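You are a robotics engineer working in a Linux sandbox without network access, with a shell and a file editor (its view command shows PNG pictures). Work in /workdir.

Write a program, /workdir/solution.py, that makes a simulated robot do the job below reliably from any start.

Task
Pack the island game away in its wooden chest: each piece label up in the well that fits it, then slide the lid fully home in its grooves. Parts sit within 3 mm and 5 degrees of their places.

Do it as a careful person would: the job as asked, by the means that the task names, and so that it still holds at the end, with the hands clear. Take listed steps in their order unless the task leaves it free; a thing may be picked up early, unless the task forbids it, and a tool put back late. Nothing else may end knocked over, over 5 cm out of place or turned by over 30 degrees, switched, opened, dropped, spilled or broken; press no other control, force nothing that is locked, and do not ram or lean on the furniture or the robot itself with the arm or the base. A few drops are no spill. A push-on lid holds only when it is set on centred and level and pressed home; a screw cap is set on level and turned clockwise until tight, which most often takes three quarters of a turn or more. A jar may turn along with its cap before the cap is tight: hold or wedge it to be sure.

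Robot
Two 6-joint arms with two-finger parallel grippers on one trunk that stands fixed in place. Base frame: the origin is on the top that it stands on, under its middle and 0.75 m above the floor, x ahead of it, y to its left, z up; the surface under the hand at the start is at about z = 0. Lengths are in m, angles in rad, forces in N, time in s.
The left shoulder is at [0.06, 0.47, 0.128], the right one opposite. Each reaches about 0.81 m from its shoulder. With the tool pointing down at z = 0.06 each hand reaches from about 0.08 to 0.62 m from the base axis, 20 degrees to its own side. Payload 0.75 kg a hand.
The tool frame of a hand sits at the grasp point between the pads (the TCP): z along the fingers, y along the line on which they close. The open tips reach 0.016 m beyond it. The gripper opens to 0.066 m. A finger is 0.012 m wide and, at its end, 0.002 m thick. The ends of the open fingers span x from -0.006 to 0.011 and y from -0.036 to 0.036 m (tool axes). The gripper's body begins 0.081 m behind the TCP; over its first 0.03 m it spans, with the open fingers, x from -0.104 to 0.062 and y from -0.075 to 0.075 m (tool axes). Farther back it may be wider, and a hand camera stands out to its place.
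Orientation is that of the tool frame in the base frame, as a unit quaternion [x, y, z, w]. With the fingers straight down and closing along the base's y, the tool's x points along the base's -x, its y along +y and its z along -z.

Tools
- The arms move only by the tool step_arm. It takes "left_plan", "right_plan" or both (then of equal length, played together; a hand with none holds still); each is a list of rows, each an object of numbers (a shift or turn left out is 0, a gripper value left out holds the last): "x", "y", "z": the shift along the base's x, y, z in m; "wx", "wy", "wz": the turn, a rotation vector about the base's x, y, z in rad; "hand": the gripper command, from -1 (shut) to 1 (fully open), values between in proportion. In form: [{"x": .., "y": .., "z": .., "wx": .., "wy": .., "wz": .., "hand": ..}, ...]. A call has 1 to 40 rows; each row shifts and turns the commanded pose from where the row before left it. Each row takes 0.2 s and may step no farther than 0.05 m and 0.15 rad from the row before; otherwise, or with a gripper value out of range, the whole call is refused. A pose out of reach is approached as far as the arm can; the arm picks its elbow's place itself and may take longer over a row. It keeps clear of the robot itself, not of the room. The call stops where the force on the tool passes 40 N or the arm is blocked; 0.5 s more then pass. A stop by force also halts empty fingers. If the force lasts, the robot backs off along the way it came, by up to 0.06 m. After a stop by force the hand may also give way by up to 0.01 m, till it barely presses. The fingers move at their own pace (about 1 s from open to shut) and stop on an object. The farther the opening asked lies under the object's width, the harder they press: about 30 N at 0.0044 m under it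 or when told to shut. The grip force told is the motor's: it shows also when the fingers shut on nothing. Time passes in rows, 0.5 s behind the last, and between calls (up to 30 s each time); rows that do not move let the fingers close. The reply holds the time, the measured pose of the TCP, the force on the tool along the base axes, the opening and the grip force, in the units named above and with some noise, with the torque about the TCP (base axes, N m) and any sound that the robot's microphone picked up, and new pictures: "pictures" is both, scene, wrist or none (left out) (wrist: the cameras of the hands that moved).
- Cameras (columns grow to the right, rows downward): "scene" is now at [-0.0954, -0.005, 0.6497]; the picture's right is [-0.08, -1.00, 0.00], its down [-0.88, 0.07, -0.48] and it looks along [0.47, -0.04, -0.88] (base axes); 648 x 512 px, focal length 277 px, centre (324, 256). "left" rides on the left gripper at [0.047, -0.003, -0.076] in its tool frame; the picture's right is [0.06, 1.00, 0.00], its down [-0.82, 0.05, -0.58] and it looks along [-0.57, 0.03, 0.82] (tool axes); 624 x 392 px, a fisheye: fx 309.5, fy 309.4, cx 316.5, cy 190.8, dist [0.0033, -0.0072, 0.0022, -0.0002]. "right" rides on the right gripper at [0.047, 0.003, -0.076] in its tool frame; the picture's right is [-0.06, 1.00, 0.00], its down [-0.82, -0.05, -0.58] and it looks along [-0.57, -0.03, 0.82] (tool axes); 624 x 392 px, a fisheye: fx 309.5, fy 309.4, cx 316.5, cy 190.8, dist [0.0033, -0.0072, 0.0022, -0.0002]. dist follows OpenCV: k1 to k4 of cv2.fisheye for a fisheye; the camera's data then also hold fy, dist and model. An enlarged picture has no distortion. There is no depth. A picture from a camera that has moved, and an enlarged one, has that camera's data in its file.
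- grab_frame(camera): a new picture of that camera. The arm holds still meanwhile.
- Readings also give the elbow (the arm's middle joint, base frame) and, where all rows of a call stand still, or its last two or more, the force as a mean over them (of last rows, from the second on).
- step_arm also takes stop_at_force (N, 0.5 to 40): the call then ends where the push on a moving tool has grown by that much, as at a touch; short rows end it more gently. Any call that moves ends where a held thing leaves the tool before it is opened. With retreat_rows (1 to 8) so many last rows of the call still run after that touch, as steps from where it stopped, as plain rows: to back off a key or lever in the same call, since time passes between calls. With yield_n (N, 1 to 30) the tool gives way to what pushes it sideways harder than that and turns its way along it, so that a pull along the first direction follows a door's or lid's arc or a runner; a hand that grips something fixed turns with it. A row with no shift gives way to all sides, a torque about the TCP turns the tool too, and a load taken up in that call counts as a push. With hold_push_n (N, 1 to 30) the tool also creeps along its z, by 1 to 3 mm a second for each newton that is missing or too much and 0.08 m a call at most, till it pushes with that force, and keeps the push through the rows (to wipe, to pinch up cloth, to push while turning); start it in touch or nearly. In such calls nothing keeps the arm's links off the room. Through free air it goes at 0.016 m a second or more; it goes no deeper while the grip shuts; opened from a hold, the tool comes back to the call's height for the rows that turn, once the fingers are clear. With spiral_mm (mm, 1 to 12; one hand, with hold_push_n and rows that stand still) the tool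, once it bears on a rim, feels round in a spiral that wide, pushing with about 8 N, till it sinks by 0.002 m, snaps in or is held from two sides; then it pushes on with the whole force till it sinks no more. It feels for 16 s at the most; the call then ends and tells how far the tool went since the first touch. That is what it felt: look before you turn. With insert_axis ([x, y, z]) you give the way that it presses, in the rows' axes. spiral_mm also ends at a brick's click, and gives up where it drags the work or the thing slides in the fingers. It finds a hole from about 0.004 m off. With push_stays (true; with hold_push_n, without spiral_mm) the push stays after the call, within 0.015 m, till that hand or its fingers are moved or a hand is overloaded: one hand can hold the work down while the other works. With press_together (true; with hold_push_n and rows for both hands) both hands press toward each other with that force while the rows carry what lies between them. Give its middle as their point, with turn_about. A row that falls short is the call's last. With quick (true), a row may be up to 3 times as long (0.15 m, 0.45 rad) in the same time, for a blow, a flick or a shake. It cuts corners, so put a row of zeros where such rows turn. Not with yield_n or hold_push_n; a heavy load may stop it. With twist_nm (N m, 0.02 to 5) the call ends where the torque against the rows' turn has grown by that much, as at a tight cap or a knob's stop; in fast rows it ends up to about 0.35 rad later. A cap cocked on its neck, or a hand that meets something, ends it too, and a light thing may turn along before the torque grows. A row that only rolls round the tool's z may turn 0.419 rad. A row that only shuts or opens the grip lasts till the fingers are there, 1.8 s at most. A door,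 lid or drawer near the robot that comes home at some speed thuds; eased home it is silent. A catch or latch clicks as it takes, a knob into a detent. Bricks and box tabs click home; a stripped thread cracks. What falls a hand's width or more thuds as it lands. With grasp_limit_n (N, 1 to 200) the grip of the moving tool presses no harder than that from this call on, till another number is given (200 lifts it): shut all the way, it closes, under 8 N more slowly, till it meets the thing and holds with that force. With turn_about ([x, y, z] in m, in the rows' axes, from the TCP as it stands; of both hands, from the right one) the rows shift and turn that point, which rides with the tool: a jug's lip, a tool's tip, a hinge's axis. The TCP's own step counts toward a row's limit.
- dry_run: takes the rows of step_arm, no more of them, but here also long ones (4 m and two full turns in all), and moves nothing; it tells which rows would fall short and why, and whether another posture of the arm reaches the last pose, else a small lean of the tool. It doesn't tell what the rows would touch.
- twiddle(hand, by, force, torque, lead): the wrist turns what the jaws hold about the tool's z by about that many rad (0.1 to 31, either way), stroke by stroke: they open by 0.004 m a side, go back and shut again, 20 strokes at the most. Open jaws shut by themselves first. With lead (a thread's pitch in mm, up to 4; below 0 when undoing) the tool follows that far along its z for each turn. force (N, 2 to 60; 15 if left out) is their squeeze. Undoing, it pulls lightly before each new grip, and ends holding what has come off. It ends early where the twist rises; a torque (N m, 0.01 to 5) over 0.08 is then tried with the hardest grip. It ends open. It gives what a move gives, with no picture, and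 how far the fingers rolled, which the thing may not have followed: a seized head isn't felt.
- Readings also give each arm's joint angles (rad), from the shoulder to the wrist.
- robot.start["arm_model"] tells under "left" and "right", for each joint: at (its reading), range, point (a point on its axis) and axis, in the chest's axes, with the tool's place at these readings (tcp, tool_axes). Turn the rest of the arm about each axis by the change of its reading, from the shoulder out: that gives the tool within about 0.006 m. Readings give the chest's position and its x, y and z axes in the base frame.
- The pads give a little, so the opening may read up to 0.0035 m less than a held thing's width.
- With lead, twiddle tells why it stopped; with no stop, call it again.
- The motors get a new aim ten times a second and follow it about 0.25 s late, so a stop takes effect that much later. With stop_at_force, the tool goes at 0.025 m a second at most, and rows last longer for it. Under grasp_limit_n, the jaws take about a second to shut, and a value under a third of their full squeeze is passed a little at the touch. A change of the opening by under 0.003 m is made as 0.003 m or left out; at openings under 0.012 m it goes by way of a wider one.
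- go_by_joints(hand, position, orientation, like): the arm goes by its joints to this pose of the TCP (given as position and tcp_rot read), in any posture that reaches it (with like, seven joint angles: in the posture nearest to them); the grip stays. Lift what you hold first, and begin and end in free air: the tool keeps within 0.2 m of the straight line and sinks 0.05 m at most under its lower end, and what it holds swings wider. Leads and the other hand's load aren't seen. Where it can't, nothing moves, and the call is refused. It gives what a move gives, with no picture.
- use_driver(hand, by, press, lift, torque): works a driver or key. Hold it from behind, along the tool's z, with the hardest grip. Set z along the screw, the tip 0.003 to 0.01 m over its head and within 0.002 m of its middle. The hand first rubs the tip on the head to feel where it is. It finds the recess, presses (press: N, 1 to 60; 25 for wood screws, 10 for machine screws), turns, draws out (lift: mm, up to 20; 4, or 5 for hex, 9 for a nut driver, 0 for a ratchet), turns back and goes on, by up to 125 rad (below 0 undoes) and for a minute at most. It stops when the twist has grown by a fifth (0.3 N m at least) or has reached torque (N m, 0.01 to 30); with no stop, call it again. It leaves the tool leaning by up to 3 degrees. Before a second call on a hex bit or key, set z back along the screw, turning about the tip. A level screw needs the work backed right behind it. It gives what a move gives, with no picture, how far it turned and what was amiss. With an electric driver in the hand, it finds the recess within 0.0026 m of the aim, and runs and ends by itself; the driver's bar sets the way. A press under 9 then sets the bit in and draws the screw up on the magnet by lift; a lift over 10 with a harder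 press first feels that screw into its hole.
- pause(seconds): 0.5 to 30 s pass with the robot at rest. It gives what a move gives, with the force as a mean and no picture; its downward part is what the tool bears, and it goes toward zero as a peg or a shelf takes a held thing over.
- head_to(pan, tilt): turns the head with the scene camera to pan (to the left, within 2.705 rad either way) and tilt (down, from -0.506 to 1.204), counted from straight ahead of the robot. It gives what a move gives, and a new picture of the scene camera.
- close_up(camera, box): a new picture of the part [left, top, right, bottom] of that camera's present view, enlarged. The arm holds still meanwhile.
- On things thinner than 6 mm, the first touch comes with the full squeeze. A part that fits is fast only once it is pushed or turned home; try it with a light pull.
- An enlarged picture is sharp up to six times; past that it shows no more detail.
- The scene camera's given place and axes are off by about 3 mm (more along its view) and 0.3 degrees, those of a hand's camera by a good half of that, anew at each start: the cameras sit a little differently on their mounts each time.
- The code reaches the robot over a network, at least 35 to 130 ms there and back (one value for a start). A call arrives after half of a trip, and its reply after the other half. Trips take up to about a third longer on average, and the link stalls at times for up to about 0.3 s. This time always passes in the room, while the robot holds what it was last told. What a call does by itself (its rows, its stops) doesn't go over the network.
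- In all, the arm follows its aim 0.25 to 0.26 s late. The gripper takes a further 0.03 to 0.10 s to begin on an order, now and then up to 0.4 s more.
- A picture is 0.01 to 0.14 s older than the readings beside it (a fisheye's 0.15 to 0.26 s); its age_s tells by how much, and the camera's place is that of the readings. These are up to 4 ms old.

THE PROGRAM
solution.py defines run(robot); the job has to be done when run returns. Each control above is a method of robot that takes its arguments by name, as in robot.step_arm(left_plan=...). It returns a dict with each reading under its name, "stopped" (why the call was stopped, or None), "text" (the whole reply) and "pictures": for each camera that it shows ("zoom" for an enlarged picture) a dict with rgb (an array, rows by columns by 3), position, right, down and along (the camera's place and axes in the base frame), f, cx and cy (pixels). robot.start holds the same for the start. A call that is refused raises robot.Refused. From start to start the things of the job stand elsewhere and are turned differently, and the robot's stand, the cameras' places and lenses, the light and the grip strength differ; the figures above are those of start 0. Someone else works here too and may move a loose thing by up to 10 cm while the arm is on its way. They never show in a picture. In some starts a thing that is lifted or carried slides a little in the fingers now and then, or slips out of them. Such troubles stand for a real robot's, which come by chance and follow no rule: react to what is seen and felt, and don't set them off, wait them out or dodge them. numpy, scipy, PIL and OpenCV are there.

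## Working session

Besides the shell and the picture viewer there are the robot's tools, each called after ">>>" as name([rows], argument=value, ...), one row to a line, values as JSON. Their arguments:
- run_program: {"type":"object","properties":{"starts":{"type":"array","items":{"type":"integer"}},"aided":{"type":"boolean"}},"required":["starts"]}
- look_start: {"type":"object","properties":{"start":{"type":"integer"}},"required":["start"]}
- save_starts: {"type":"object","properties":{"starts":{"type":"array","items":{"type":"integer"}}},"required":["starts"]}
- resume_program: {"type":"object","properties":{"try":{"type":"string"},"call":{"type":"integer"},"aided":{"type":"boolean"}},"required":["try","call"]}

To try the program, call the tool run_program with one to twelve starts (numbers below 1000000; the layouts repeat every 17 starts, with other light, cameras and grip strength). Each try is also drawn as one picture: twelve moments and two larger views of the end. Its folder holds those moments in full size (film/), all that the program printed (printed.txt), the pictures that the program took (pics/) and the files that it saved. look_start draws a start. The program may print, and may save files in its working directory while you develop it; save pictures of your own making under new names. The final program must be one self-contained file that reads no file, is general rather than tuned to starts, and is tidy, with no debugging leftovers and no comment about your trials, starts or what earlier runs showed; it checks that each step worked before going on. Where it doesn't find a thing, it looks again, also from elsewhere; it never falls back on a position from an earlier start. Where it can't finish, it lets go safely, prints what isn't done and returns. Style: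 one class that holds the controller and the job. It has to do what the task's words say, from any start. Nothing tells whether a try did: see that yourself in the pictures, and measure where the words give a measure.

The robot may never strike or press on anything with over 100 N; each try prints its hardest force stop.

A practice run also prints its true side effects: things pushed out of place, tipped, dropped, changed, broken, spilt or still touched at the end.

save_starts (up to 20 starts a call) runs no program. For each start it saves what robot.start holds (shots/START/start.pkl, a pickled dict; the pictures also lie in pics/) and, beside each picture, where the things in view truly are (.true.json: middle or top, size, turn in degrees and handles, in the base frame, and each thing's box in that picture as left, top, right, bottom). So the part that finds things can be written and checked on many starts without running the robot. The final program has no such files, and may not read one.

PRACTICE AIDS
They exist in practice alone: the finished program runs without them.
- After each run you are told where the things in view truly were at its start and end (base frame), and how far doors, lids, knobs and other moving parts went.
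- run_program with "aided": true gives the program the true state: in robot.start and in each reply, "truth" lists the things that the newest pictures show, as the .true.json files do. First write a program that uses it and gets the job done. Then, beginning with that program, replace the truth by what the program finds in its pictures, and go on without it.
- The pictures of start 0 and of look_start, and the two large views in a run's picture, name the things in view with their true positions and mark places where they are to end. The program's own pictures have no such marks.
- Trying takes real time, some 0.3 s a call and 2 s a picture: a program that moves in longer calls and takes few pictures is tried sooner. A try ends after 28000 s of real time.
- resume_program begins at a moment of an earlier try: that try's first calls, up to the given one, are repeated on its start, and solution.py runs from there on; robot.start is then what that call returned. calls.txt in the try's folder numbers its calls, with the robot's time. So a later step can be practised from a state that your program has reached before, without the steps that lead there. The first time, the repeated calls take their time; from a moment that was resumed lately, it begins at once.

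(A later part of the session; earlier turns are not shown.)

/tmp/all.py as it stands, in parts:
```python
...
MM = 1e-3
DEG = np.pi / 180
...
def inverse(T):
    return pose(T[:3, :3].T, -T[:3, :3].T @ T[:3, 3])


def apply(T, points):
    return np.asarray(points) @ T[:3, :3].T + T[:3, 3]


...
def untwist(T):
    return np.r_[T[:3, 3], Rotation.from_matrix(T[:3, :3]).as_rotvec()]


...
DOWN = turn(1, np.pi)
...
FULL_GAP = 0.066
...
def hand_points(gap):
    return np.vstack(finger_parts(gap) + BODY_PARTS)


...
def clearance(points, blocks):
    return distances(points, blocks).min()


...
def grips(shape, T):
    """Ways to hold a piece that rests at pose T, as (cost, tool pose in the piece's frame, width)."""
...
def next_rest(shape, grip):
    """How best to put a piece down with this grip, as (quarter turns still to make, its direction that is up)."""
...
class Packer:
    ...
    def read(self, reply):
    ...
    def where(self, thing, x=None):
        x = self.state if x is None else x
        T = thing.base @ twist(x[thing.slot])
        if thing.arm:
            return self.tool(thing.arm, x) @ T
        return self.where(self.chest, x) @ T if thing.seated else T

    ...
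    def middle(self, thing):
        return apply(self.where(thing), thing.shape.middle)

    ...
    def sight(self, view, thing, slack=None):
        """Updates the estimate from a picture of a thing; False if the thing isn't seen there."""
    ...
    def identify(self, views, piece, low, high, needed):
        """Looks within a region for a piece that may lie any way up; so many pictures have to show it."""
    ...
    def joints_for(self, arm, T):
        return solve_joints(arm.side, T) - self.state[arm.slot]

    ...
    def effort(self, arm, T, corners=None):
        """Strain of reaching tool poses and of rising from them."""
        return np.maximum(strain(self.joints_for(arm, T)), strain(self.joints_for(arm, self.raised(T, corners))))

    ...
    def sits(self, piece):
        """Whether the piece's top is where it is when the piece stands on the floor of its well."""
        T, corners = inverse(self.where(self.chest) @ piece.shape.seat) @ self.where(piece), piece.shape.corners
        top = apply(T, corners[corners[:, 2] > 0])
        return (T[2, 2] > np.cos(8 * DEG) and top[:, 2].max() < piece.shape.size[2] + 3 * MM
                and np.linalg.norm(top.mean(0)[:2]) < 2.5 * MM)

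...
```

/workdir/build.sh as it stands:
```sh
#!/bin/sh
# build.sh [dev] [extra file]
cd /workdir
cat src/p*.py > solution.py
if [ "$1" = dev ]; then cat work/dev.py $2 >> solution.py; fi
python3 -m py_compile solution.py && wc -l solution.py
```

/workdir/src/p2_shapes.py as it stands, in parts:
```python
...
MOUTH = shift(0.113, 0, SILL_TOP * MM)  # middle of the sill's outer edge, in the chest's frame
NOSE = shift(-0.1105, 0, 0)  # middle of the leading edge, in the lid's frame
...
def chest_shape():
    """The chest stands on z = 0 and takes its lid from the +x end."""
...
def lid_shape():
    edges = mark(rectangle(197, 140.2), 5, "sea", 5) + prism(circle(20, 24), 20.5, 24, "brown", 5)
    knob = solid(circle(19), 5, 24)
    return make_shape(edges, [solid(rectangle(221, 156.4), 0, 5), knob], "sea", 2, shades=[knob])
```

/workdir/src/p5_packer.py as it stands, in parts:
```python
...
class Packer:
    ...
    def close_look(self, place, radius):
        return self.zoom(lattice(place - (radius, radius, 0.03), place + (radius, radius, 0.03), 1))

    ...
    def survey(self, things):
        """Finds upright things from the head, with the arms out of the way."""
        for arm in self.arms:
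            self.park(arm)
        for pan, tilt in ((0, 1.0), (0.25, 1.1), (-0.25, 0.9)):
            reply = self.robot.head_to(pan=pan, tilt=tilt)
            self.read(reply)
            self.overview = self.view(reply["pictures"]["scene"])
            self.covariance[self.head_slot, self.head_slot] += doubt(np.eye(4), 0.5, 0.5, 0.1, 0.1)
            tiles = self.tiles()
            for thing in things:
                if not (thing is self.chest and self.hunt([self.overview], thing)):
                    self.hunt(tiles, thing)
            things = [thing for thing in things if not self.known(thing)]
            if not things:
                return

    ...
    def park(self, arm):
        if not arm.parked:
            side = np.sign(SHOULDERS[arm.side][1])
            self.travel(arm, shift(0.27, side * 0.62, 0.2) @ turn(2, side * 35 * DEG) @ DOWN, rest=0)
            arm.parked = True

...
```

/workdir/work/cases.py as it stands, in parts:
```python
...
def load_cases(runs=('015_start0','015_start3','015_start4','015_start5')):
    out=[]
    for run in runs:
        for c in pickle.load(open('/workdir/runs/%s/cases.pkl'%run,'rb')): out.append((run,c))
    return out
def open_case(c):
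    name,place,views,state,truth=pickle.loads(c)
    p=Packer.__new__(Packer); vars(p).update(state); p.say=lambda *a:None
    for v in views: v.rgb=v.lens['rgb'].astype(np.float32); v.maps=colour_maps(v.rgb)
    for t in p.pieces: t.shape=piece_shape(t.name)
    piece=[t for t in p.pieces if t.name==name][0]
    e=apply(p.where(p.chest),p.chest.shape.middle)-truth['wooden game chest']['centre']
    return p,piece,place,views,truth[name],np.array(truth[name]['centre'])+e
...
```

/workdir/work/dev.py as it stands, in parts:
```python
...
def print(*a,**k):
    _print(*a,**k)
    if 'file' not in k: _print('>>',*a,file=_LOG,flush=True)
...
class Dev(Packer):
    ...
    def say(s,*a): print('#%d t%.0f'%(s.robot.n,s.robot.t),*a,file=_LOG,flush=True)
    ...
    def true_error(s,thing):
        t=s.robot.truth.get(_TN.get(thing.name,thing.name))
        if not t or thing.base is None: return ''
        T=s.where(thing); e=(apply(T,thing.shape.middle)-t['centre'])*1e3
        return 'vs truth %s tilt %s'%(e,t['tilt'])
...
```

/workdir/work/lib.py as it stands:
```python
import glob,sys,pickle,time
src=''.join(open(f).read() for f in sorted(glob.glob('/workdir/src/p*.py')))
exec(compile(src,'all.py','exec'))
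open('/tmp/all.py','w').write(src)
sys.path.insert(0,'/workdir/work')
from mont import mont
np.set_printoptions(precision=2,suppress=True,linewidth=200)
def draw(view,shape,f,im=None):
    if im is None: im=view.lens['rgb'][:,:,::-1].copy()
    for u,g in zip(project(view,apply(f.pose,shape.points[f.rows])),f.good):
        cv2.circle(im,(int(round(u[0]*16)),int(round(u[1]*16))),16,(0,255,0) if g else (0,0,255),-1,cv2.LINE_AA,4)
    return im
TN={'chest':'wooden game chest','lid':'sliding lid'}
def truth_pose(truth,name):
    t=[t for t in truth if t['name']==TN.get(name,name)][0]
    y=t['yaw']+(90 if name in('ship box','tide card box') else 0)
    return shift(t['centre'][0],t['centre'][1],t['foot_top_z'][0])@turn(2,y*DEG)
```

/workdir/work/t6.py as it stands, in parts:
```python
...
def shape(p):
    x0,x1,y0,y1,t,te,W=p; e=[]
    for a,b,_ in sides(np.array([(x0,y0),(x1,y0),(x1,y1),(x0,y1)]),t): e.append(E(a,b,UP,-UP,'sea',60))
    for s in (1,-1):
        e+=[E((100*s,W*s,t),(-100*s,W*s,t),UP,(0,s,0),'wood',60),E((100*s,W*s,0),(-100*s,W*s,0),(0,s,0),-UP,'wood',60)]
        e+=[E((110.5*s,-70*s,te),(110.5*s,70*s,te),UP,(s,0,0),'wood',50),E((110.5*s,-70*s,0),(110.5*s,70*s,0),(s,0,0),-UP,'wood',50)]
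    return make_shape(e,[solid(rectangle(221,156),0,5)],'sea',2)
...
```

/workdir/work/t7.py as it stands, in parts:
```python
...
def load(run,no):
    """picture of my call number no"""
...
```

```bash
cd /workdir && cat work/dev.py work/t10.py work/cases.py work/drop1.py work/lid1.py
```

```text
# ================= development wrapper =================
import pickle, time, traceback
np.set_printoptions(precision=1,suppress=True,linewidth=200)
_TN={'chest':'wooden game chest','lid':'sliding lid'}
_LOG=open('dev.txt','w')
_print=print
def print(*a,**k):
    _print(*a,**k)
    if 'file' not in k: _print('>>',*a,file=_LOG,flush=True)
class _Rec:
    def __init__(s,robot):
        s._r=robot; s.start=robot.start; s.Refused=robot.Refused; s.log=[]; s.n=0; s.truth={}; s.keep('start',{},robot.start)
    def keep(s,name,kw,r):
        q=dict(r); q['pictures']={k:{a:b for a,b in p.items() if a!='rgb'} for k,p in r.get('pictures',{}).items()}
        s.log.append((s.n,name,kw,q)); s.last=r
        for t in r.get('truth',None) or []: s.truth[t['name']]=t
        if 'left_position' in r: s.t=r['t']
    def __getattr__(s,name):
        f=getattr(s._r,name)
        def call(**kw):
            r=f(**kw); s.n+=1; s.keep(name,kw,r)
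            if r.get('stopped'): print('#%d STOPPED'%s.n,r['stopped'])
            for k in r:
                if 'sound' in k or 'heard' in k: print('#%d'%s.n,k,r[k])
            return r
        return call
class Dev(Packer):
    quiet=False
    def say(s,*a): print('#%d t%.0f'%(s.robot.n,s.robot.t),*a,file=_LOG,flush=True)
    def match(s,view,thing,slack):
        f=super().match(view,thing,slack); s.lastfit=f; return f
    def true_error(s,thing):
        t=s.robot.truth.get(_TN.get(thing.name,thing.name))
        if not t or thing.base is None: return ''
        T=s.where(thing); e=(apply(T,thing.shape.middle)-t['centre'])*1e3
        return 'vs truth %s tilt %s'%(e,t['tilt'])
    def sight(s,view,thing,slack=None):
        g=s.relative(view,thing,s.state); ok=super().sight(view,thing,slack); f=s.lastfit
        if f:
            d=difference(s.camera(view)@f.pose,s.camera(view)@g)
            s.say('  see',view.arm.side if view.arm else 'head',thing.name,'held' if thing.arm else '','OK' if ok else 'FAIL','sup %.2f con %.2f n%d surp %.0f'%(f.support,f.contrast,len(f.rows),f.surprise),'inn',d[:3]*1e3,d[3:]/DEG,s.true_error(thing))
            if not hasattr(view,'im'):
                view.im=view.lens['rgb'][:,:,::-1].copy(); view.no=s.robot.n
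            for u,gd in zip(project(view,apply(f.pose,thing.shape.points[f.rows])),f.good):
                cv2.circle(view.im,(int(round(u[0]*16)),int(round(u[1]*16))),14,(0,255,0) if gd else (0,0,255),-1,cv2.LINE_AA,4)
            if view.arm or not ok or thing.arm or thing.seated or thing is s.lid: cv2.imwrite('v%03d.jpg'%view.no,view.im,[cv2.IMWRITE_JPEG_QUALITY,90])
        else: s.say('  see',thing.name,'NOTHING')
        return ok
    def misfit(s,piece,seat):
        r=super().misfit(piece,seat); m=r[0]
        s.say('  misfit off %.2f h %.1f tilt %.1f'%(r[1]*1e3,-m[2]*1e3,np.linalg.norm(m[3:5])/DEG),'xy %.2f %.2f yaw %.2f'%(m[0]*1e3,m[1]*1e3,m[5]/DEG),'F',np.array(s.robot.last.get(piece.arm.side+'_wrist_force',[0])) if piece.arm else ''); return r
    def pick(s,thing,plan):
        s.say('PICK',thing.name,plan.arm.side,'lean %.0f'%(np.arcsin(np.clip(-(s.where(thing)@plan.grip)[2,0],-1,1))/DEG),'w %.0f cost %.1f onward %.1f'%(plan.width*1e3,plan.cost,getattr(plan,'onward',0)),'q',s.joints_for(plan.arm,s.where(thing)@plan.grip))
        super().pick(thing,plan); g=s.grip_on(thing); s.say('  held gap %.1f force'%(plan.arm.gap*1e3),s.robot.last[plan.arm.side+'_gripper_force'],'grip err',untwist(inverse(plan.grip)@g)*np.r_[[1e3]*3,[1/DEG]*3])
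    def insert(s,piece,seat,release):
        s.say('INSERT',piece.name,'release %.0f'%(release*1e3),'q',s.joints_for(piece.arm,s.where(s.chest)@seat@s.grip_on(piece))); super().insert(piece,seat,release)
        s.say('  DONE',piece.name,untwist(inverse(seat)@inverse(s.where(s.chest))@s.where(piece))*np.r_[[1e3]*3,[1/DEG]*3])
    def put_down(s,piece,T):
        s.say('PUT DOWN',piece.name,T[:3,3]*1e3); super().put_down(piece,T)
    def survey(s,things):
        s.say('SURVEY',[t.name for t in things]); super().survey(things)
def run(robot):
    r=_Rec(robot); t0=time.time(); p=Dev(r)
    try: p.work()
    except Exception: traceback.print_exc(file=__import__('sys').stdout)
    finally:
        for a in p.arms: p.say(a.side,'offsets',p.state[a.slot]/DEG,'mount',p.state[a.mount]*1e3)
        print('calls',r.n,'real %.0f s'%(time.time()-t0),'seated',sum(q.seated for q in p.pieces)); pickle.dump(r.log,open('log.pkl','wb'))
exec(open('/workdir/work/cases.py').read())
C=load_cases(); ims=[]
for k in [int(a) for a in sys.argv[1:]]:
    p,piece,place,views,t,centre=open_case(C[k][1]); t0=time.time()
    p.lid.shape=lid_shape(); p.chest.shape=chest_shape()
    for a in p.arms: a.load=None
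    ok=p.identify(views,piece,place[:2]-0.18,place[:2]+0.18,2)
    if not ok: print(k,piece.name,'NOT FOUND'); continue
    T=p.where(piece); fits=[p.match(v,piece,0) for v in views]
    e=apply(p.where(p.chest),p.chest.shape.middle)-pickle.loads(C[k][1])[4]['wooden game chest']['centre']
    print(k,piece.name[:5],'err',((p.middle(piece)-t['centre']-e)*1e3).round(0),'tilt %.0f true %d'%(np.arccos(T[2,2])/DEG,t['tilt']),['%.2f/%.2f%s'%(f.support,f.contrast,'B'*f.blank) if f else '-' for f in fits],'%.0fs'%(time.time()-t0),end=' ')
    try:
        if p.sits(piece): print('sits'); continue
        p.overview=views[-1]; p.free_spots=lambda piece: at_height(lattice((0.25,0.18),(0.42,0.33),0.03),0.005)
        t0=time.time(); plan=p.best_pick(piece); print(plan.arm.side,'w%.0f gap%.0f cost %.1f onward %.1f turns %s %.0fs'%(plan.width*1e3,plan.gap*1e3,plan.cost,plan.onward,plan.turns,time.time()-t0),flush=True)
    except RuntimeError as e: print(e,flush=True)
exec(open('/workdir/work/lib.py').read())
def load_cases(runs=('015_start0','015_start3','015_start4','015_start5')):
    out=[]
    for run in runs:
        for c in pickle.load(open('/workdir/runs/%s/cases.pkl'%run,'rb')): out.append((run,c))
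    return out
def open_case(c):
    name,place,views,state,truth=pickle.loads(c)
    p=Packer.__new__(Packer); vars(p).update(state); p.say=lambda *a:None
    for v in views: v.rgb=v.lens['rgb'].astype(np.float32); v.maps=colour_maps(v.rgb)
    for t in p.pieces: t.shape=piece_shape(t.name)
    piece=[t for t in p.pieces if t.name==name][0]
    e=apply(p.where(p.chest),p.chest.shape.middle)-truth['wooden game chest']['centre']
    return p,piece,place,views,truth[name],np.array(truth[name]['centre'])+e
def crop(p,v,point,im=None,half=0.05):
    c=apply(inverse(p.camera(v)),point); u=project(v,c); h=half*v.lens['f']/np.linalg.norm(c)
    im=v.lens['rgb'][:,:,::-1] if im is None else im; s=100/h
    return cv2.warpAffine(np.ascontiguousarray(im),np.array([[s,0,100-s*u[0]],[0,s,100-s*u[1]]]),(200,200),flags=cv2.INTER_CUBIC)
if __name__=='__main__' and len(sys.argv)>1 and sys.argv[1]=='show':
    ims=[]
    for k,(run,c) in enumerate(load_cases()):
        p,piece,place,views,t,centre=open_case(c); print(k,run,piece.name,t['tilt'],t['centre'])
        if k in (0,2,3,4,5,6,9,11,14,16,17,18,19,22): ims+=[crop(p,v,centre) for v in views]
    mont(ims,8,'/tmp/m.png')
def run(robot):
    r=_Rec(robot); t0=time.time(); p=Dev(r); cases=[]
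    seed=int(robot.start['left_position'][0]*1e4); rng=np.random.default_rng(seed)
    try:
        p.survey(p.things)
        inchest=bool(r.truth['wooden game chest']['centre'][0]<0.304)
        for piece in p.pieces:
            try:
                for k in range(3):
                    try:
                        if piece.base is None: p.survey([piece])
                        plan=p.best_pick(piece); p.take_turn(plan.arm); T0=p.where(piece); p.pick(piece,plan); break
                    except RuntimeError as e: print(e)
                arm=plan.arm; g=p.grip_on(piece)
                if inchest:
                    T=p.where(p.chest)@piece.shape.seat@shift(*rng.normal(size=2)*0.008,0.07)
                    T=min((T@S for S in piece.shape.turns),key=lambda T:p.effort(arm,T@g))
                    p.travel(arm,T@g)
                else:
                    opts=[]
                    for k in range(300):
                        R=turn(2,rng.uniform(0,6.3))@turn(rng.integers(2),rng.choice([-1,1])*62*DEG)
                        T=shift(*(0.7*T0[:2,3]+0.3*np.array([0.33,np.sign(T0[1,3])*0.25])+rng.normal(size=2)*0.03),0.045)@grounded(piece.shape,R)
                        e=p.effort(arm,T@g)
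                        if e<np.inf and clearance(apply(T@g,hand_points(0.066)),p.blocks(piece))>0.012 and clearance(apply(T,piece.shape.middle[None]),p.blocks(piece)[1:])>0.06: opts.append((e+rng.uniform(0,1),T))
                    if opts:
                        T=min(opts,key=lambda o:o[0])[1]; p.travel(arm,T@g); p.go(arm,T@g)
                    else: p.travel(arm,T0@g)
            except RuntimeError as e: print(e)
            place=apply(p.where(piece),piece.shape.middle); place[2]=0.03
            p.send(arm,[],gap=FULL_GAP,rest=10); p.lose(piece)
            p.go(arm,shift(0,0,0.06)@p.tool(arm))
            views=p.look_round(place)
            print(piece.name,r.truth[piece.name]['centre'],r.truth[piece.name]['tilt'],place*1e3,len(views))
            for v in views: v.maps=None; v.rgb=None
            rb=p.robot; p.robot=None; ov=p.overview; p.overview=None
            cases.append(pickle.dumps((piece.name,place,views,dict(vars(p)),dict(r.truth))))
            p.robot=rb; p.overview=ov
            t=r.truth[piece.name]; e=apply(p.where(p.chest),p.chest.shape.middle)-r.truth['wooden game chest']['centre']
            p.put(piece,shift(*(np.array(t['centre'])+e))@shift(*-piece.shape.middle),np.eye(6)*1e-6)
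    except Exception: traceback.print_exc(file=__import__('sys').stdout)
    finally:
        print('calls',r.n,'real %.0f s'%(time.time()-t0)); pickle.dump(r.log,open('log.pkl','wb')); pickle.dump(cases,open('cases.pkl','wb'))
def run(robot):
    r=_Rec(robot); t0=time.time(); p=Dev(r)
    try:
        p.survey(p.things)
        for k in range(3):
            try:
                lost=[t for t in (p.chest,p.lid) if t.base is None]
                if lost: p.survey(lost)
                p.close_lid(); break
            except RuntimeError as e:
                print(e)
                if p.lid.arm: break
        if not p.lid.arm:
            for a in p.arms: p.park(a)
            v=p.zoom(apply(p.where(p.chest), lattice((-0.14, -0.11, 0), (0.14, 0.11, 0.07), 1)))
            p.sight(v,p.chest); p.sight(v,p.lid)
            print('final',untwist(inverse(p.where(p.chest) @ MOUTH) @ p.where(p.lid) @ NOSE) * np.r_[[1e3] * 3, [1 / DEG] * 3])
    except Exception: traceback.print_exc(file=__import__('sys').stdout)
    finally:
        print('calls',r.n,'real %.0f s'%(time.time()-t0)); pickle.dump(r.log,open('log.pkl','wb'))
```

```bash
cd /workdir && sed -i "s/'B'\*f.blank/'B'*bool(f.blank)/" work/t10.py && cat work/lib.py && ./build.sh && (OMP_NUM_THREADS=1 python3 work/t10.py 0 1 2 3 4 5 6 7 8 9 10 11 > /tmp/t10a.txt 2>&1 & OMP_NUM_THREADS=1 python3 work/t10.py 12 13 14 15 16 17 18 19 20 21 22 23 > /tmp/t10b.txt 2>&1; wait); cat /tmp/t10a.txt /tmp/t10b.txt
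```

```text
import glob,sys,pickle,time
src=''.join(open(f).read() for f in sorted(glob.glob('/workdir/src/p*.py')))
exec(compile(src,'all.py','exec'))
open('/tmp/all.py','w').write(src)
sys.path.insert(0,'/workdir/work')
from mont import mont
np.set_printoptions(precision=2,suppress=True,linewidth=200)
def draw(view,shape,f,im=None):
    if im is None: im=view.lens['rgb'][:,:,::-1].copy()
    for u,g in zip(project(view,apply(f.pose,shape.points[f.rows])),f.good):
        cv2.circle(im,(int(round(u[0]*16)),int(round(u[1]*16))),16,(0,255,0) if g else (0,0,255),-1,cv2.LINE_AA,4)
    return im
TN={'chest':'wooden game chest','lid':'sliding lid'}
def truth_pose(truth,name):
    t=[t for t in truth if t['name']==TN.get(name,name)][0]
    y=t['yaw']+(90 if name in('ship box','tide card box') else 0)
    return shift(t['centre'][0],t['centre'][1],t['foot_top_z'][0])@turn(2,y*DEG)
1484 solution.py
0 ship  err [ 1.  2. -1.] tilt 97 true 89 ['0.67/0.55', '0.61/0.54', '0.72/0.65', '0.54/0.61'] 9s left w36 gap52 cost 0.6 onward 18.3 turns 1 0s
1 pawn  err [ 3.  3. -4.] tilt 1 true 0 ['0.90/0.67', '0.93/0.68', '0.84/0.69', '0.88/0.69'] 10s left w40 gap56 cost 0.8 onward 0.2 turns 0 0s
2 coin  err [ 1. -3. -3.] tilt 75 true 74 ['0.83/0.53', '0.60/0.23', '0.80/0.52', '0.57/0.18'] 8s right w34 gap50 cost 1.3 onward 18.6 turns 1 0s
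3 map t err [ 3.  1. -3.] tilt 3 true 3 ['0.92/0.56', '0.96/0.52', '0.79/0.55', '0.89/0.63'] 11s left w44 gap60 cost 0.5 onward 1.5 turns 0 0s
4 dice  err [-2. -1. -2.] tilt 90 true 89 ['0.92/0.66', '0.79/0.55', '-', '-'] 6s left w46 gap62 cost 3.5 onward 6.5 turns 0 0s
5 tide  err [-1.  1.  1.] tilt 90 true 89 ['0.75/0.57', '0.82/0.48', '0.81/0.58', '0.87/0.63'] 9s left w44 gap60 cost 3.2 onward 18.1 turns 1 0s
6 ship  err [-1. -0. -0.] tilt 18 true 18 ['0.92/0.64', '0.87/0.51', '0.83/0.57', '0.93/0.65'] 14s left w54 gap66 cost 1.2 onward 1.9 turns 0 0s
7 pawn  err [-2. -0.  1.] tilt 1 true 0 ['0.80/0.49', '0.87/0.64', '0.87/0.66', '0.88/0.67'] 11s right w40 gap56 cost 0.5 onward 0.1 turns 0 0s
8 coin  err [-0. -0. -2.] tilt 1 true 0 ['0.05/0.21', '0.65/0.45', '0.64/0.47', '0.82/0.56'] 10s right w34 gap40 cost 1.4 onward 0.0 turns 0 0s
9 map t err [ 1. -0. -0.] tilt 30 true 30 ['0.95/0.68', '0.85/0.57', '0.81/0.62', '0.94/0.69'] 13s left w44 gap54 cost 3.5 onward 1.6 turns 0 0s
10 ship  err [ 1.  2. -3.] tilt 0 true 0 ['0.96/0.68', '0.93/0.69', '0.96/0.69', '0.93/0.69'] 12s left w36 gap52 cost 0.4 onward 1.9 turns 0 0s
11 pawn  err [ 2.  5. -7.] tilt 179 true 180 ['0.92/0.67', '0.88/0.68', '0.90/0.69', '0.84/0.69'] 9s left w40 gap56 cost 3.2 onward 18.4 turns 1 0s
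12 coin  err [-0. -3.  0.] tilt 6 true 0 ['0.59/0.33', '0.67/0.42', '0.58/0.40', '0.52/0.36'] 8s right w34 gap50 cost 0.3 onward 0.0 turns 0 0s
13 map t err [ 1.  2. -2.] tilt 15 true 16 ['0.92/0.58', '0.88/0.49', '0.94/0.57', '0.74/0.65'] 11s left w44 gap60 cost 1.0 onward 1.2 turns 0 0s
14 dice  err [-2.  1. -1.] tilt 90 true 89 ['0.89/0.57', '0.77/0.61', '0.86/0.68', '0.70/0.54'] 6s left w46 gap62 cost 4.3 onward 6.7 turns 0 0s
15 tide  err [-1.  1. -1.] tilt 0 true 0 ['0.88/0.46', '0.93/0.57', '0.96/0.40', '0.81/0.46'] 10s left w21 gap37 cost 0.2 onward 0.1 turns 0 0s
16 sand  err [ 1. -2. -2.] tilt 89 true 90 ['0.87/0.55', '0.91/0.49', '0.90/0.64', '0.68/0.44'] 8s right w24 gap40 cost 1.4 onward 18.6 turns 1 0s
17 ship  err [ 1.  1. -2.] tilt 46 true 47 ['0.80/0.56', '0.93/0.52', '0.69/0.45', '0.91/0.60'] 10s no way to take the ship box
18 pawn  err [-1.  0.  0.] tilt 28 true 29 ['0.90/0.69', '0.83/0.62', '0.90/0.66', '0.87/0.69'] 13s left w40 gap46 cost 1.7 onward 0.2 turns 0 0s
19 coin  err [ 3. -2. -4.] tilt 37 true 37 ['0.56/0.31', '0.58/0.34', '0.73/0.47', '0.66/0.33'] 10s no way to take the coin tin
20 map t err [ 2.  3. -2.] tilt 1 true 0 ['0.97/0.55', '0.97/0.65', '0.96/0.54', '0.92/0.69'] 13s left w44 gap60 cost 0.4 onward 1.1 turns 0 0s
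21 dice  err [-3.  0.  4.] tilt 1 true 0 ['0.75/0.51', '0.81/0.57', '0.92/0.54', '0.94/0.55'] 9s right w46 gap52 cost 1.4 onward 0.1 turns 0 0s
22 tide  err [ 2. -0. -5.] tilt 48 true 48 ['0.70/0.50', '0.66/0.35', '0.86/0.55', '0.90/0.62'] 11s no way to take the tide card box
23 sand  err [-5.  1.  8.] tilt 1 true 0 ['0.88/0.52', '0.67/0.56', '0.72/0.50', '0.83/0.65'] 9s right w24 gap40 cost 0.2 onward 0.0 turns 0 1s
```

```bash
cd /workdir && cat > work/t11.py <<'E'
exec(open('/workdir/work/cases.py').read())
import os
C=load_cases()
for k in [int(a) for a in sys.argv[1:]]:
    p,piece,place,views,t,centre=open_case(C[k][1]); t0=time.time()
    p.lid.shape=lid_shape(); p.chest.shape=chest_shape()
    for a in p.arms: a.load=None
    for v in views: p.sight(v,p.chest)
    ok=p.identify(views,piece,place[:2]-0.18,place[:2]+0.18,2)
    T=p.where(piece); print(k,piece.name,T[:3].round(3),'in chest',apply(inverse(p.where(p.chest)),p.middle(piece))*1e3,'sits',p.sits(piece))
    e=apply(p.where(p.chest),p.chest.shape.middle)-pickle.loads(C[k][1])[4]['wooden game chest']['centre']
    print('err',((p.middle(piece)-t['centre']-e)*1e3).round(0),'tilt %.0f true %d'%(np.arccos(T[2,2])/DEG,t['tilt']))
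    blocks=p.blocks(piece)
    for cost,grip,width in grips(piece.shape,T):
        turns=next_rest(piece.shape,grip)[0]
        if turns>0 and T[2,2]<0.3: continue
        room=max(clearance(apply(T@grip,hand_points(min(width+s*MM,FULL_GAP))),blocks) for s in (16,10,6))
        if room<-8*MM: continue
        print('  w%.0f cost %.1f turns %s'%(width*1e3,cost,turns),'lean %.0f'%(np.arcsin(-(T@grip)[2,0])/DEG),'room %.1f'%(room*1e3),[('%.1f'%p.effort(a,T@grip),p.joints_for(a,T@grip).round(1).tolist()) for a in p.arms])
E
(OMP_NUM_THREADS=1 python3 work/t11.py 0 2 16 21 > /tmp/a.txt 2>&1 & OMP_NUM_THREADS=1 python3 work/t11.py 17 19 22 > /tmp/b.txt 2>&1; wait); cat /tmp/a.txt | cut -c1-170 | head -60;  cat /tmp/b.txt | cut -c1-170 | head -50
```

```text
0 ship box [[ 0.12  0.01  0.99  0.42]
 [ 0.99 -0.01 -0.12  0.24]
 [ 0.01  1.   -0.02  0.02]] in chest [-276.93   97.47   22.39] sits False
err [ 1.  3. -1.] tilt 91 true 89
  w54 cost 3.3 turns 0 lean -41 room 21.7 [('inf', [-0.5, 1.0, 0.8, -0.3, 2.1, -0.3]), ('inf', [0.9, 1.3, 0.2, 0.7, 2.0, 1.2])]
  w54 cost 4.3 turns 0 lean -51 room 2.7 [('inf', [-0.4, 1.2, 0.5, -0.3, 2.3, -0.4]), ('inf', [0.9, 1.3, 0.2, 0.8, 2.0, 1.2])]
  w54 cost 2.3 turns 0 lean 41 room 22.4 [('inf', [-0.5, 0.9, 0.9, -0.3, 2.1, 2.8]), ('inf', [0.9, 1.3, 0.2, 0.7, 2.0, -1.9])]
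  w54 cost 3.3 turns 0 lean 51 room 21.9 [('inf', [-0.5, 1.1, 0.6, -0.3, 2.3, 2.7]), ('inf', [0.9, 1.3, 0.2, 0.8, 2.0, -1.9])]
2 coin tin [[-0.49  0.14  0.86  0.22]
 [ 0.79  0.49  0.37 -0.34]
 [-0.37  0.86 -0.35  0.03]] in chest [297.96 -98.29  23.93] sits False
err [-1. -2. -1.] tilt 110 true 74
  w34 cost 2.1 turns 0 lean 60 room 10.7 [('inf', [-1.1, 1.4, 0.2, -1.1, 1.6, 1.6]), ('inf', [0.6, 0.5, 1.9, 0.1, 1.8, -3.1])]
  w34 cost 3.1 turns 0 lean 70 room -2.4 [('inf', [-1.1, 1.4, 0.2, -1.3, 1.7, 1.7]), ('inf', [0.6, 0.6, 1.8, 0.1, 1.9, -3.1])]
16 sand timer [[ 0.01 -0.35 -0.94  0.29]
 [-0.06  0.93 -0.35 -0.3 ]
 [ 1.    0.06 -0.01  0.02]] in chest [275.3  -24.94  17.31] sits False
err [ 1. -1.  0.] tilt 90 true 90
  w24 cost 3.0 turns 0 lean -40 room -3.6 [('inf', [-1.5, 1.3, 0.2, 0.6, 1.8, 1.4]), ('inf', [1.0, -0.3, 2.9, 1.4, -0.4, 2.2])]
  w24 cost 2.0 turns 0 lean 40 room 11.6 [('inf', [-1.5, 1.3, 0.2, 0.6, 1.8, -1.8]), ('inf', [1.0, -0.3, 2.8, 1.4, -0.4, -1.0])]
  w24 cost 3.0 turns 0 lean 50 room -5.7 [('inf', [-1.5, 1.3, 0.2, 0.8, 1.8, -1.8]), ('inf', [1.1, -0.2, 2.9, 1.0, -0.6, -0.5])]
21 dice cup [[ 0.9   0.44  0.    0.33]
 [-0.44  0.9   0.   -0.09]
 [ 0.   -0.    1.    0.01]] in chest [69.98 36.48 28.77] sits True
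err [-1. -0.  1.] tilt 0 true 0
  w46 cost 0.5 turns 0 lean 0 room 1.2 [('inf', [-1.2, 1.2, 0.2, 0.1, 1.8, -0.7]), ('0.1', [0.9, 0.5, 1.5, -0.0, 1.2, 1.4])]
  w46 cost 0.6 turns 0 lean 10 room 1.7 [('inf', [-1.2, 1.2, 0.2, 0.2, 1.6, -0.7]), ('0.1', [1.0, 0.5, 1.5, -0.2, 1.2, 1.6])]
  w46 cost 0.9 turns 0 lean 20 room 2.4 [('0.3', [-1.2, 0.9, 0.8, 0.3, 1.2, -0.8]), ('0.2', [1.1, 0.5, 1.6, -0.4, 1.2, 1.7])]
  w46 cost 1.4 turns 0 lean 30 room 2.6 [('0.0', [-1.3, 0.8, 1.0, 0.5, 1.0, -1.0]), ('0.2', [1.2, 0.5, 1.6, -0.6, 1.2, 1.9])]
  w46 cost 2.2 turns 0 lean 40 room 3.4 [('0.1', [-1.3, 0.7, 1.2, 0.8, 0.8, -1.2]), ('0.2', [1.2, 0.5, 1.6, -0.8, 1.3, 2.0])]
  w46 cost 3.2 turns 0 lean 50 room -1.3 [('0.1', [-1.4, 0.7, 1.3, 1.1, 0.7, -1.5]), ('0.2', [1.3, 0.6, 1.6, -0.9, 1.3, 2.2])]
  w46 cost 1.6 turns 0 lean -10 room -0.9 [('inf', [-1.1, 1.2, 0.2, -0.0, 1.9, -0.7]), ('0.1', [0.9, 0.5, 1.5, 0.2, 1.2, 1.3])]
  w46 cost 1.9 turns 0 lean -20 room -1.7 [('inf', [-1.1, 1.2, 0.2, -0.1, 2.0, -0.7]), ('0.1', [0.8, 0.5, 1.4, 0.3, 1.3, 1.2])]
  w46 cost 2.4 turns 0 lean -30 room -3.8 [('inf', [-1.1, 1.2, 0.2, -0.2, 2.1, -0.7]), ('0.1', [0.7, 0.6, 1.4, 0.5, 1.4, 1.1])]
  w46 cost 3.2 turns 0 lean -40 room -3.7 [('inf', [-1.1, 1.3, 0.2, -0.4, 2.2, -0.7]), ('0.1', [0.7, 0.7, 1.3, 0.6, 1.5, 1.0])]
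  w46 cost 4.2 turns 0 lean -50 room -3.7 [('inf', [-1.0, 1.3, 0.2, -0.5, 2.3, -0.8]), ('0.1', [0.6, 0.8, 1.3, 0.7, 1.6, 0.9])]
  w46 cost 0.5 turns 0 lean -0 room 0.4 [('inf', [-1.2, 1.2, 0.2, 0.1, 1.8, -0.9]), ('0.1', [0.9, 0.5, 1.5, -0.0, 1.2, 1.2])]
  w46 cost 0.6 turns 0 lean 10 room 0.6 [('inf', [-1.2, 1.2, 0.2, 0.2, 1.7, -1.0]), ('0.1', [1.0, 0.4, 1.6, -0.2, 1.1, 1.3])]
  w46 cost 0.9 turns 0 lean 20 room 0.9 [('inf', [-1.3, 1.0, 0.6, 0.4, 1.4, -1.1]), ('0.1', [1.1, 0.4, 1.7, -0.4, 1.0, 1.5])]
  w46 cost 1.4 turns 0 lean 30 room 1.1 [('0.2', [-1.3, 0.9, 0.8, 0.6, 1.2, -1.2]), ('0.1', [1.2, 0.4, 1.7, -0.6, 1.0, 1.7])]
  w46 cost 2.2 turns 0 lean 40 room 1.0 [('0.1', [-1.4, 0.8, 1.0, 0.8, 1.1, -1.4]), ('0.2', [1.2, 0.4, 1.8, -0.9, 1.0, 1.9])]
  w46 cost 3.2 turns 0 lean 50 room -0.5 [('0.1', [-1.4, 0.8, 1.1, 1.0, 1.0, -1.6]), ('0.2', [1.3, 0.5, 1.8, -1.1, 1.1, 2.1])]
  w46 cost 1.6 turns 0 lean -10 room -1.4 [('inf', [-1.1, 1.2, 0.2, -0.1, 1.9, -0.9]), ('0.1', [0.9, 0.5, 1.4, 0.1, 1.3, 1.1])]
  w46 cost 1.9 turns 0 lean -20 room -1.7 [('inf', [-1.1, 1.2, 0.2, -0.2, 2.0, -0.9]), ('0.1', [0.8, 0.6, 1.3, 0.3, 1.4, 1.0])]
  w46 cost 2.4 turns 0 lean -30 room -3.2 [('inf', [-1.1, 1.2, 0.2, -0.3, 2.0, -0.9]), ('0.0', [0.8, 0.7, 1.2, 0.4, 1.6, 0.9])]
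  w46 cost 3.2 turns 0 lean -40 room -3.8 [('inf', [-1.0, 1.3, 0.2, -0.5, 2.1, -1.0]), ('0.0', [0.7, 0.8, 1.1, 0.5, 1.7, 0.9])]
  w46 cost 4.2 turns 0 lean -50 room -3.8 [('inf', [-1.0, 1.3, 0.2, -0.6, 2.2, -1.0]), ('0.0', [0.7, 0.9, 1.1, 0.6, 1.8, 0.9])]
  w46 cost 0.5 turns 0 lean -0 room 1.1 [('inf', [-1.2, 1.2, 0.2, 0.1, 1.8, -1.2]), ('0.0', [0.9, 0.5, 1.5, -0.0, 1.2, 0.9])]
  w46 cost 0.6 turns 0 lean 10 room 0.0 [('inf', [-1.2, 1.2, 0.2, 0.2, 1.7, -1.2]), ('0.1', [1.0, 0.4, 1.6, -0.2, 1.0, 1.0])]
  w46 cost 0.9 turns 0 lean 20 room -0.9 [('inf', [-1.3, 1.2, 0.2, 0.4, 1.6, -1.3]), ('0.1', [1.1, 0.4, 1.7, -0.4, 0.9, 1.2])]
  w46 cost 1.4 turns 0 lean 30 room -1.5 [('inf', [-1.3, 1.1, 0.4, 0.6, 1.5, -1.4]), ('0.1', [1.1, 0.3, 1.8, -0.7, 0.8, 1.5])]
  w46 cost 2.2 turns 0 lean 40 room -3.1 [('inf', [-1.4, 1.0, 0.6, 0.8, 1.4, -1.5]), ('0.2', [1.2, 0.4, 1.9, -1.0, 0.8, 1.8])]
  w46 cost 3.2 turns 0 lean 50 room -3.5 [('0.4', [-1.4, 1.0, 0.7, 1.0, 1.4, -1.6]), ('0.2', [1.3, 0.4, 2.0, -1.2, 0.9, 2.1])]
  w46 cost 1.6 turns 0 lean -10 room 0.4 [('inf', [-1.1, 1.2, 0.2, -0.1, 1.8, -1.2]), ('0.0', [0.9, 0.6, 1.4, 0.1, 1.4, 0.8])]
  w46 cost 1.9 turns 0 lean -20 room -0.7 [('inf', [-1.1, 1.2, 0.2, -0.2, 1.9, -1.2]), ('0.0', [0.8, 0.7, 1.2, 0.2, 1.5, 0.8])]
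  w46 cost 2.4 turns 0 lean -30 room -2.0 [('inf', [-1.0, 1.2, 0.2, -0.4, 1.9, -1.2]), ('0.0', [0.8, 0.8, 1.1, 0.3, 1.7, 0.7])]
  w46 cost 3.2 turns 0 lean -40 room -3.2 [('inf', [-1.0, 1.3, 0.2, -0.6, 2.0, -1.2]), ('0.0', [0.8, 0.9, 0.9, 0.4, 1.9, 0.7])]
  w46 cost 4.2 turns 0 lean -50 room -3.9 [('inf', [-1.0, 1.3, 0.2, -0.7, 2.1, -1.2]), ('inf', [0.7, 1.0, 0.8, 0.5, 2.1, 0.8])]
  w46 cost 0.5 turns 0 lean -0 room 0.9 [('inf', [-1.2, 1.2, 0.2, 0.1, 1.8, -1.5]), ('0.0', [1.0, 0.5, 1.5, -0.0, 1.2, 0.6])]
  w46 cost 0.6 turns 0 lean 10 room -1.0 [('inf', [-1.2, 1.2, 0.2, 0.3, 1.7, -1.5]), ('0.0', [1.0, 0.4, 1.6, -0.2, 1.0, 0.8])]
17 ship box [[-1.    0.03 -0.02  0.25]
 [-0.03 -0.69  0.72  0.04]
 [ 0.    0.72  0.69  0.02]] in chest [-75.86 -33.08  30.09] sits False
err [-1.  1.  0.] tilt 46 true 47
  w54 cost 0.5 turns 1 lean 44 room -3.7 [('inf', [-1.3, 1.3, 0.2, 0.4, 2.4, -2.7]), ('0.1', [1.1, 0.4, 1.8, 1.0, 0.4, -1.4])]
  w54 cost 0.6 turns 1 lean 54 room -3.7 [('inf', [-1.3, 1.3, 0.2, 0.5, 2.5, -2.6]), ('inf', [1.0, 0.4, 1.9, -1.5, -0.4, 1.1])]
  w54 cost 1.0 turns 1 lean 64 room -3.7 [('inf', [-1.3, 1.4, 0.2, 0.6, 2.6, -2.6]), ('inf', [1.0, 0.5, 2.0, -1.0, -0.6, 0.7])]
  w54 cost 1.6 turns 1 lean 34 room -3.6 [('inf', [-1.2, 1.0, 0.7, 0.3, 2.0, -2.8]), ('0.0', [1.1, 0.5, 1.7, 0.5, 0.6, -0.9])]
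  w54 cost 2.0 turns 1 lean 24 room -3.6 [('inf', [-1.2, 0.8, 1.0, 0.2, 1.7, -2.8]), ('0.0', [1.1, 0.5, 1.5, 0.3, 0.8, -0.6])]
  w54 cost 2.5 turns 1 lean 14 room -3.6 [('inf', [-1.2, 0.6, 1.2, 0.1, 1.5, -2.8]), ('0.0', [1.2, 0.6, 1.3, 0.1, 1.0, -0.5])]
  w54 cost 3.3 turns 0 lean 4 room -2.8 [('0.8', [-1.2, 0.5, 1.4, 0.1, 1.2, -2.8]), ('0.0', [1.2, 0.7, 1.1, 0.0, 1.3, -0.4])]
  w54 cost 4.3 turns 0 lean -6 room -3.6 [('0.7', [-1.1, 0.4, 1.6, 0.0, 1.0, -2.7]), ('0.5', [1.2, 0.9, 0.7, -0.0, 1.6, -0.4])]
  w54 cost 0.5 turns 1 lean -44 room -3.7 [('inf', [-1.3, 1.3, 0.2, 0.4, 2.4, 0.4]), ('0.2', [1.1, 0.4, 1.8, 1.1, 0.4, 1.7])]
  w54 cost 0.6 turns 1 lean -34 room -3.6 [('inf', [-1.3, 1.0, 0.7, 0.3, 2.0, 0.3]), ('0.3', [1.1, 0.5, 1.7, 0.6, 0.5, 2.2])]
  w54 cost 1.0 turns 1 lean -24 room -3.6 [('0.0', [-1.2, 0.8, 1.0, 0.2, 1.8, 0.3]), ('0.5', [1.1, 0.5, 1.5, 0.3, 0.8, 2.5])]
  w54 cost 1.5 turns 1 lean -14 room -3.6 [('0.0', [-1.2, 0.7, 1.2, 0.1, 1.5, 0.3]), ('0.6', [1.2, 0.6, 1.3, 0.1, 1.0, 2.6])]
  w54 cost 2.3 turns 0 lean -4 room -3.0 [('0.0', [-1.2, 0.5, 1.4, 0.1, 1.3, 0.4]), ('0.7', [1.2, 0.7, 1.1, 0.0, 1.3, 2.7])]
  w54 cost 3.3 turns 0 lean 6 room -3.6 [('0.0', [-1.2, 0.4, 1.6, 0.0, 1.0, 0.4]), ('1.0', [1.2, 0.9, 0.8, -0.0, 1.6, 2.8])]
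  w54 cost 1.6 turns 1 lean -54 room -3.9 [('inf', [-1.3, 1.3, 0.2, 0.5, 2.5, 0.5]), ('inf', [1.0, 0.4, 1.9, -1.4, -0.5, -2.1])]
  w36 cost 0.4 turns 1 lean -0 room -2.2 [('inf', [-1.3, 1.3, 0.2, 0.4, 2.4, -1.1]), ('0.0', [1.1, 0.4, 1.8, 1.1, 0.4, 0.2])]
  w36 cost 0.5 turns 1 lean 7 room -4.0 [('inf', [-1.3, 1.1, 0.5, 0.5, 2.2, -1.1]), ('inf', [1.1, 0.4, 1.9, 1.0, 0.2, 0.3])]
  w36 cost 0.8 turns 1 lean 14 room -4.3 [('inf', [-1.4, 1.0, 0.7, 0.6, 2.0, -1.2]), ('inf', [1.2, 0.4, 1.9, -1.3, 0.1, 2.7])]
  w36 cost 1.3 turns 1 lean 21 room -5.1 [('0.1', [-1.4, 1.0, 0.9, 0.7, 1.9, -1.2]), ('inf', [1.3, 0.4, 1.9, 1.4, -0.3, -0.1])]
  w36 cost 2.1 turns 1 lean 27 room -5.6 [('0.1', [-1.5, 0.9, 1.1, 0.8, 1.8, -1.3]), ('inf', [1.4, 0.5, 1.9, 1.4, -0.6, -0.0])]
  w36 cost 3.1 turns 1 lean 33 room -6.0 [('0.1', [-1.5, 0.9, 1.2, 1.0, 1.7, -1.3]), ('inf', [1.5, 0.5, 1.8, 1.5, -0.8, 0.0])]
  w36 cost 1.5 turns 1 lean -7 room -3.5 [('inf', [-1.2, 1.3, 0.2, 0.2, 2.4, -1.2]), ('0.0', [1.0, 0.5, 1.7, 1.0, 0.7, 0.1])]
  w36 cost 1.8 turns 1 lean -15 room -4.6 [('inf', [-1.1, 1.3, 0.2, -0.0, 2.5, -1.3]), ('0.0', [0.9, 0.6, 1.6, 1.0, 0.9, 0.1])]
  w36 cost 2.3 turns 1 lean -21 room -5.4 [('inf', [-1.1, 1.3, 0.2, -0.2, 2.5, -1.5]), ('0.0', [0.9, 0.7, 1.4, 1.0, 1.1, 0.1])]
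  w36 cost 3.1 turns 1 lean -28 room -6.1 [('inf', [-1.0, 1.3, 0.2, -0.4, 2.5, -1.6]), ('0.0', [0.9, 0.8, 1.2, 1.0, 1.3, 0.2])]
  w36 cost 4.1 turns 1 lean -34 room -6.5 [('inf', [-1.0, 1.4, 0.2, -0.6, 2.5, -1.7]), ('0.0', [0.9, 1.0, 1.0, 1.1, 1.6, 0.2])]
  w36 cost 0.4 turns 1 lean 0 room -2.2 [('inf', [-1.3, 1.3, 0.2, 0.4, 2.4, 2.0]), ('inf', [1.1, 0.4, 1.8, 1.1, 0.4, -3.0])]
  w36 cost 0.5 turns 1 lean 7 room -3.4 [('inf', [-1.2, 1.3, 0.2, 0.2, 2.4, 1.9]), ('inf', [1.0, 0.5, 1.7, 1.1, 0.6, -3.0])]
  w36 cost 0.8 turns 1 lean 15 room -4.3 [('inf', [-1.2, 1.3, 0.2, -0.0, 2.5, 1.8]), ('inf', [1.0, 0.6, 1.6, 1.0, 0.9, -3.0])]
  w36 cost 1.3 turns 1 lean 21 room -5.1 [('inf', [-1.1, 1.3, 0.2, -0.2, 2.5, 1.7]), ('inf', [0.9, 0.7, 1.4, 1.0, 1.1, -3.0])]
  w36 cost 2.1 turns 1 lean 28 room -5.6 [('inf', [-1.0, 1.3, 0.2, -0.5, 2.5, 1.5]), ('inf', [0.9, 0.8, 1.3, 1.0, 1.3, -3.0])]
  w36 cost 1.5 turns 1 lean -7 room -3.5 [('inf', [-1.3, 1.1, 0.5, 0.5, 2.2, 2.0]), ('inf', [1.2, 0.4, 1.9, 1.0, 0.2, -2.8])]
  w36 cost 1.8 turns 1 lean -14 room -4.5 [('inf', [-1.4, 1.0, 0.8, 0.6, 2.0, 2.0]), ('inf', [1.3, 0.4, 1.9, -1.4, 0.1, -0.4])]
  w36 cost 2.3 turns 1 lean -21 room -5.4 [('0.2', [-1.4, 0.9, 0.9, 0.7, 1.9, 1.9]), ('inf', [1.3, 0.4, 1.9, 1.4, -0.3, 3.1])]
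  w36 cost 3.1 turns 1 lean -27 room -6.1 [('0.2', [-1.5, 0.9, 1.1, 0.8, 1.8, 1.9]), ('inf', [1.4, 0.5, 1.9, 1.4, -0.6, 3.1])]
  w36 cost 4.1 turns 1 lean -33 room -6.5 [('0.2', [-1.5, 0.9, 1.3, 1.0, 1.7, 1.8]), ('inf', [1.5, 0.6, 1.8, 1.5, -0.8, -3.1])]
19 coin tin [[ 0.68  0.53  0.5   0.26]
 [-0.42  0.85 -0.33 -0.1 ]
 [-0.6   0.02  0.8   0.02]] in chest [ 75.79 -31.55  28.61] sits False
err [ 0. -1. -0.] tilt 37 true 37
  w34 cost 0.3 turns 0 lean -37 room -3.4 [('inf', [-1.2, 1.3, 0.2, -0.3, 2.2, -0.7]), ('0.1', [0.8, 0.5, 1.7, 0.6, 1.2, 1.0])]
  w34 cost 0.4 turns 0 lean -27 room -3.4 [('inf', [-1.2, 1.2, 0.2, -0.2, 2.1, -0.7]), ('0.1', [0.8, 0.4, 1.7, 0.5, 1.2, 1.2])]
  w34 cost 0.8 turns 0 lean -17 room -3.3 [('inf', [-1.2, 1.2, 0.2, -0.1, 2.0, -0.7]), ('0.1', [0.9, 0.4, 1.8, 0.3, 1.1, 1.3])]
  w34 cost 1.3 turns 0 lean -7 room -3.7 [('inf', [-1.3, 1.2, 0.2, 0.0, 1.9, -0.7]), ('0.1', [1.0, 0.3, 1.8, 0.1, 1.1, 1.5])]
  w34 cost 2.1 turns 0 lean 3 room -3.5 [('inf', [-1.3, 1.2, 0.2, 0.1, 1.7, -0.7]), ('0.1', [1.1, 0.3, 1.8, -0.1, 1.1, 1.7])]
  w34 cost 3.1 turns 0 lean 13 room -2.8 [('inf', [-1.3, 0.9, 0.7, 0.2, 1.4, -0.8]), ('0.2', [1.2, 0.4, 1.7, -0.3, 1.1, 1.9])]
```

```bash
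cd /workdir && python3 - <<'E'
import re
s=open('src/p5_packer.py').read()
s=re.sub(r"\n +self\.say\(.*","",s)
s=s.replace("""        self.park(arm)
        return views + [self.close_look(place, 0.15)]
""","""        self.park(arm)
        views.append(self.close_look(place, 0.15))
        for view in views:
            self.sight(view, self.chest)
        return views
""")
open('src/p5_packer.py','w').write(s)
d=open('work/dev.py').read()
d=d.replace("""    def survey(s,things):""","""    def lid_line(s,tag):
        s.say('  '+tag,'e',untwist(inverse(s.where(s.chest)@MOUTH)@s.where(s.lid)@NOSE)*np.r_[[1e3]*3,[1/DEG]*3],'F',[a.force for a in s.arms])
    def nudge(s,arm,*a,**k):
        if arm.load is s.lid: s.lid_line('thread')
        return super().nudge(arm,*a,**k)
    def watch_lid(s,view):
        super().watch_lid(view)
        if not view.arm: s.lid_line('slide')
    def identify(s,views,piece,*a):
        ok=super().identify(views,piece,*a); s.say('IDENTIFY',piece.name,len(views),ok,s.true_error(piece),'est tilt %.0f'%(np.arccos(np.clip(s.where(piece)[2,2],-1,1))/DEG) if ok else ''); return ok
    def set_down(s,arm):
        s.say('SET DOWN',arm.load.name); super().set_down(arm)
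    def review(s):
        s.say('REVIEW'); super().review()
    def survey(s,things):""")
open('work/dev.py','w').write(d)
E
grep -n "say" src/p5_packer.py; ./build.sh dev
```

```text
1569 solution.py
```

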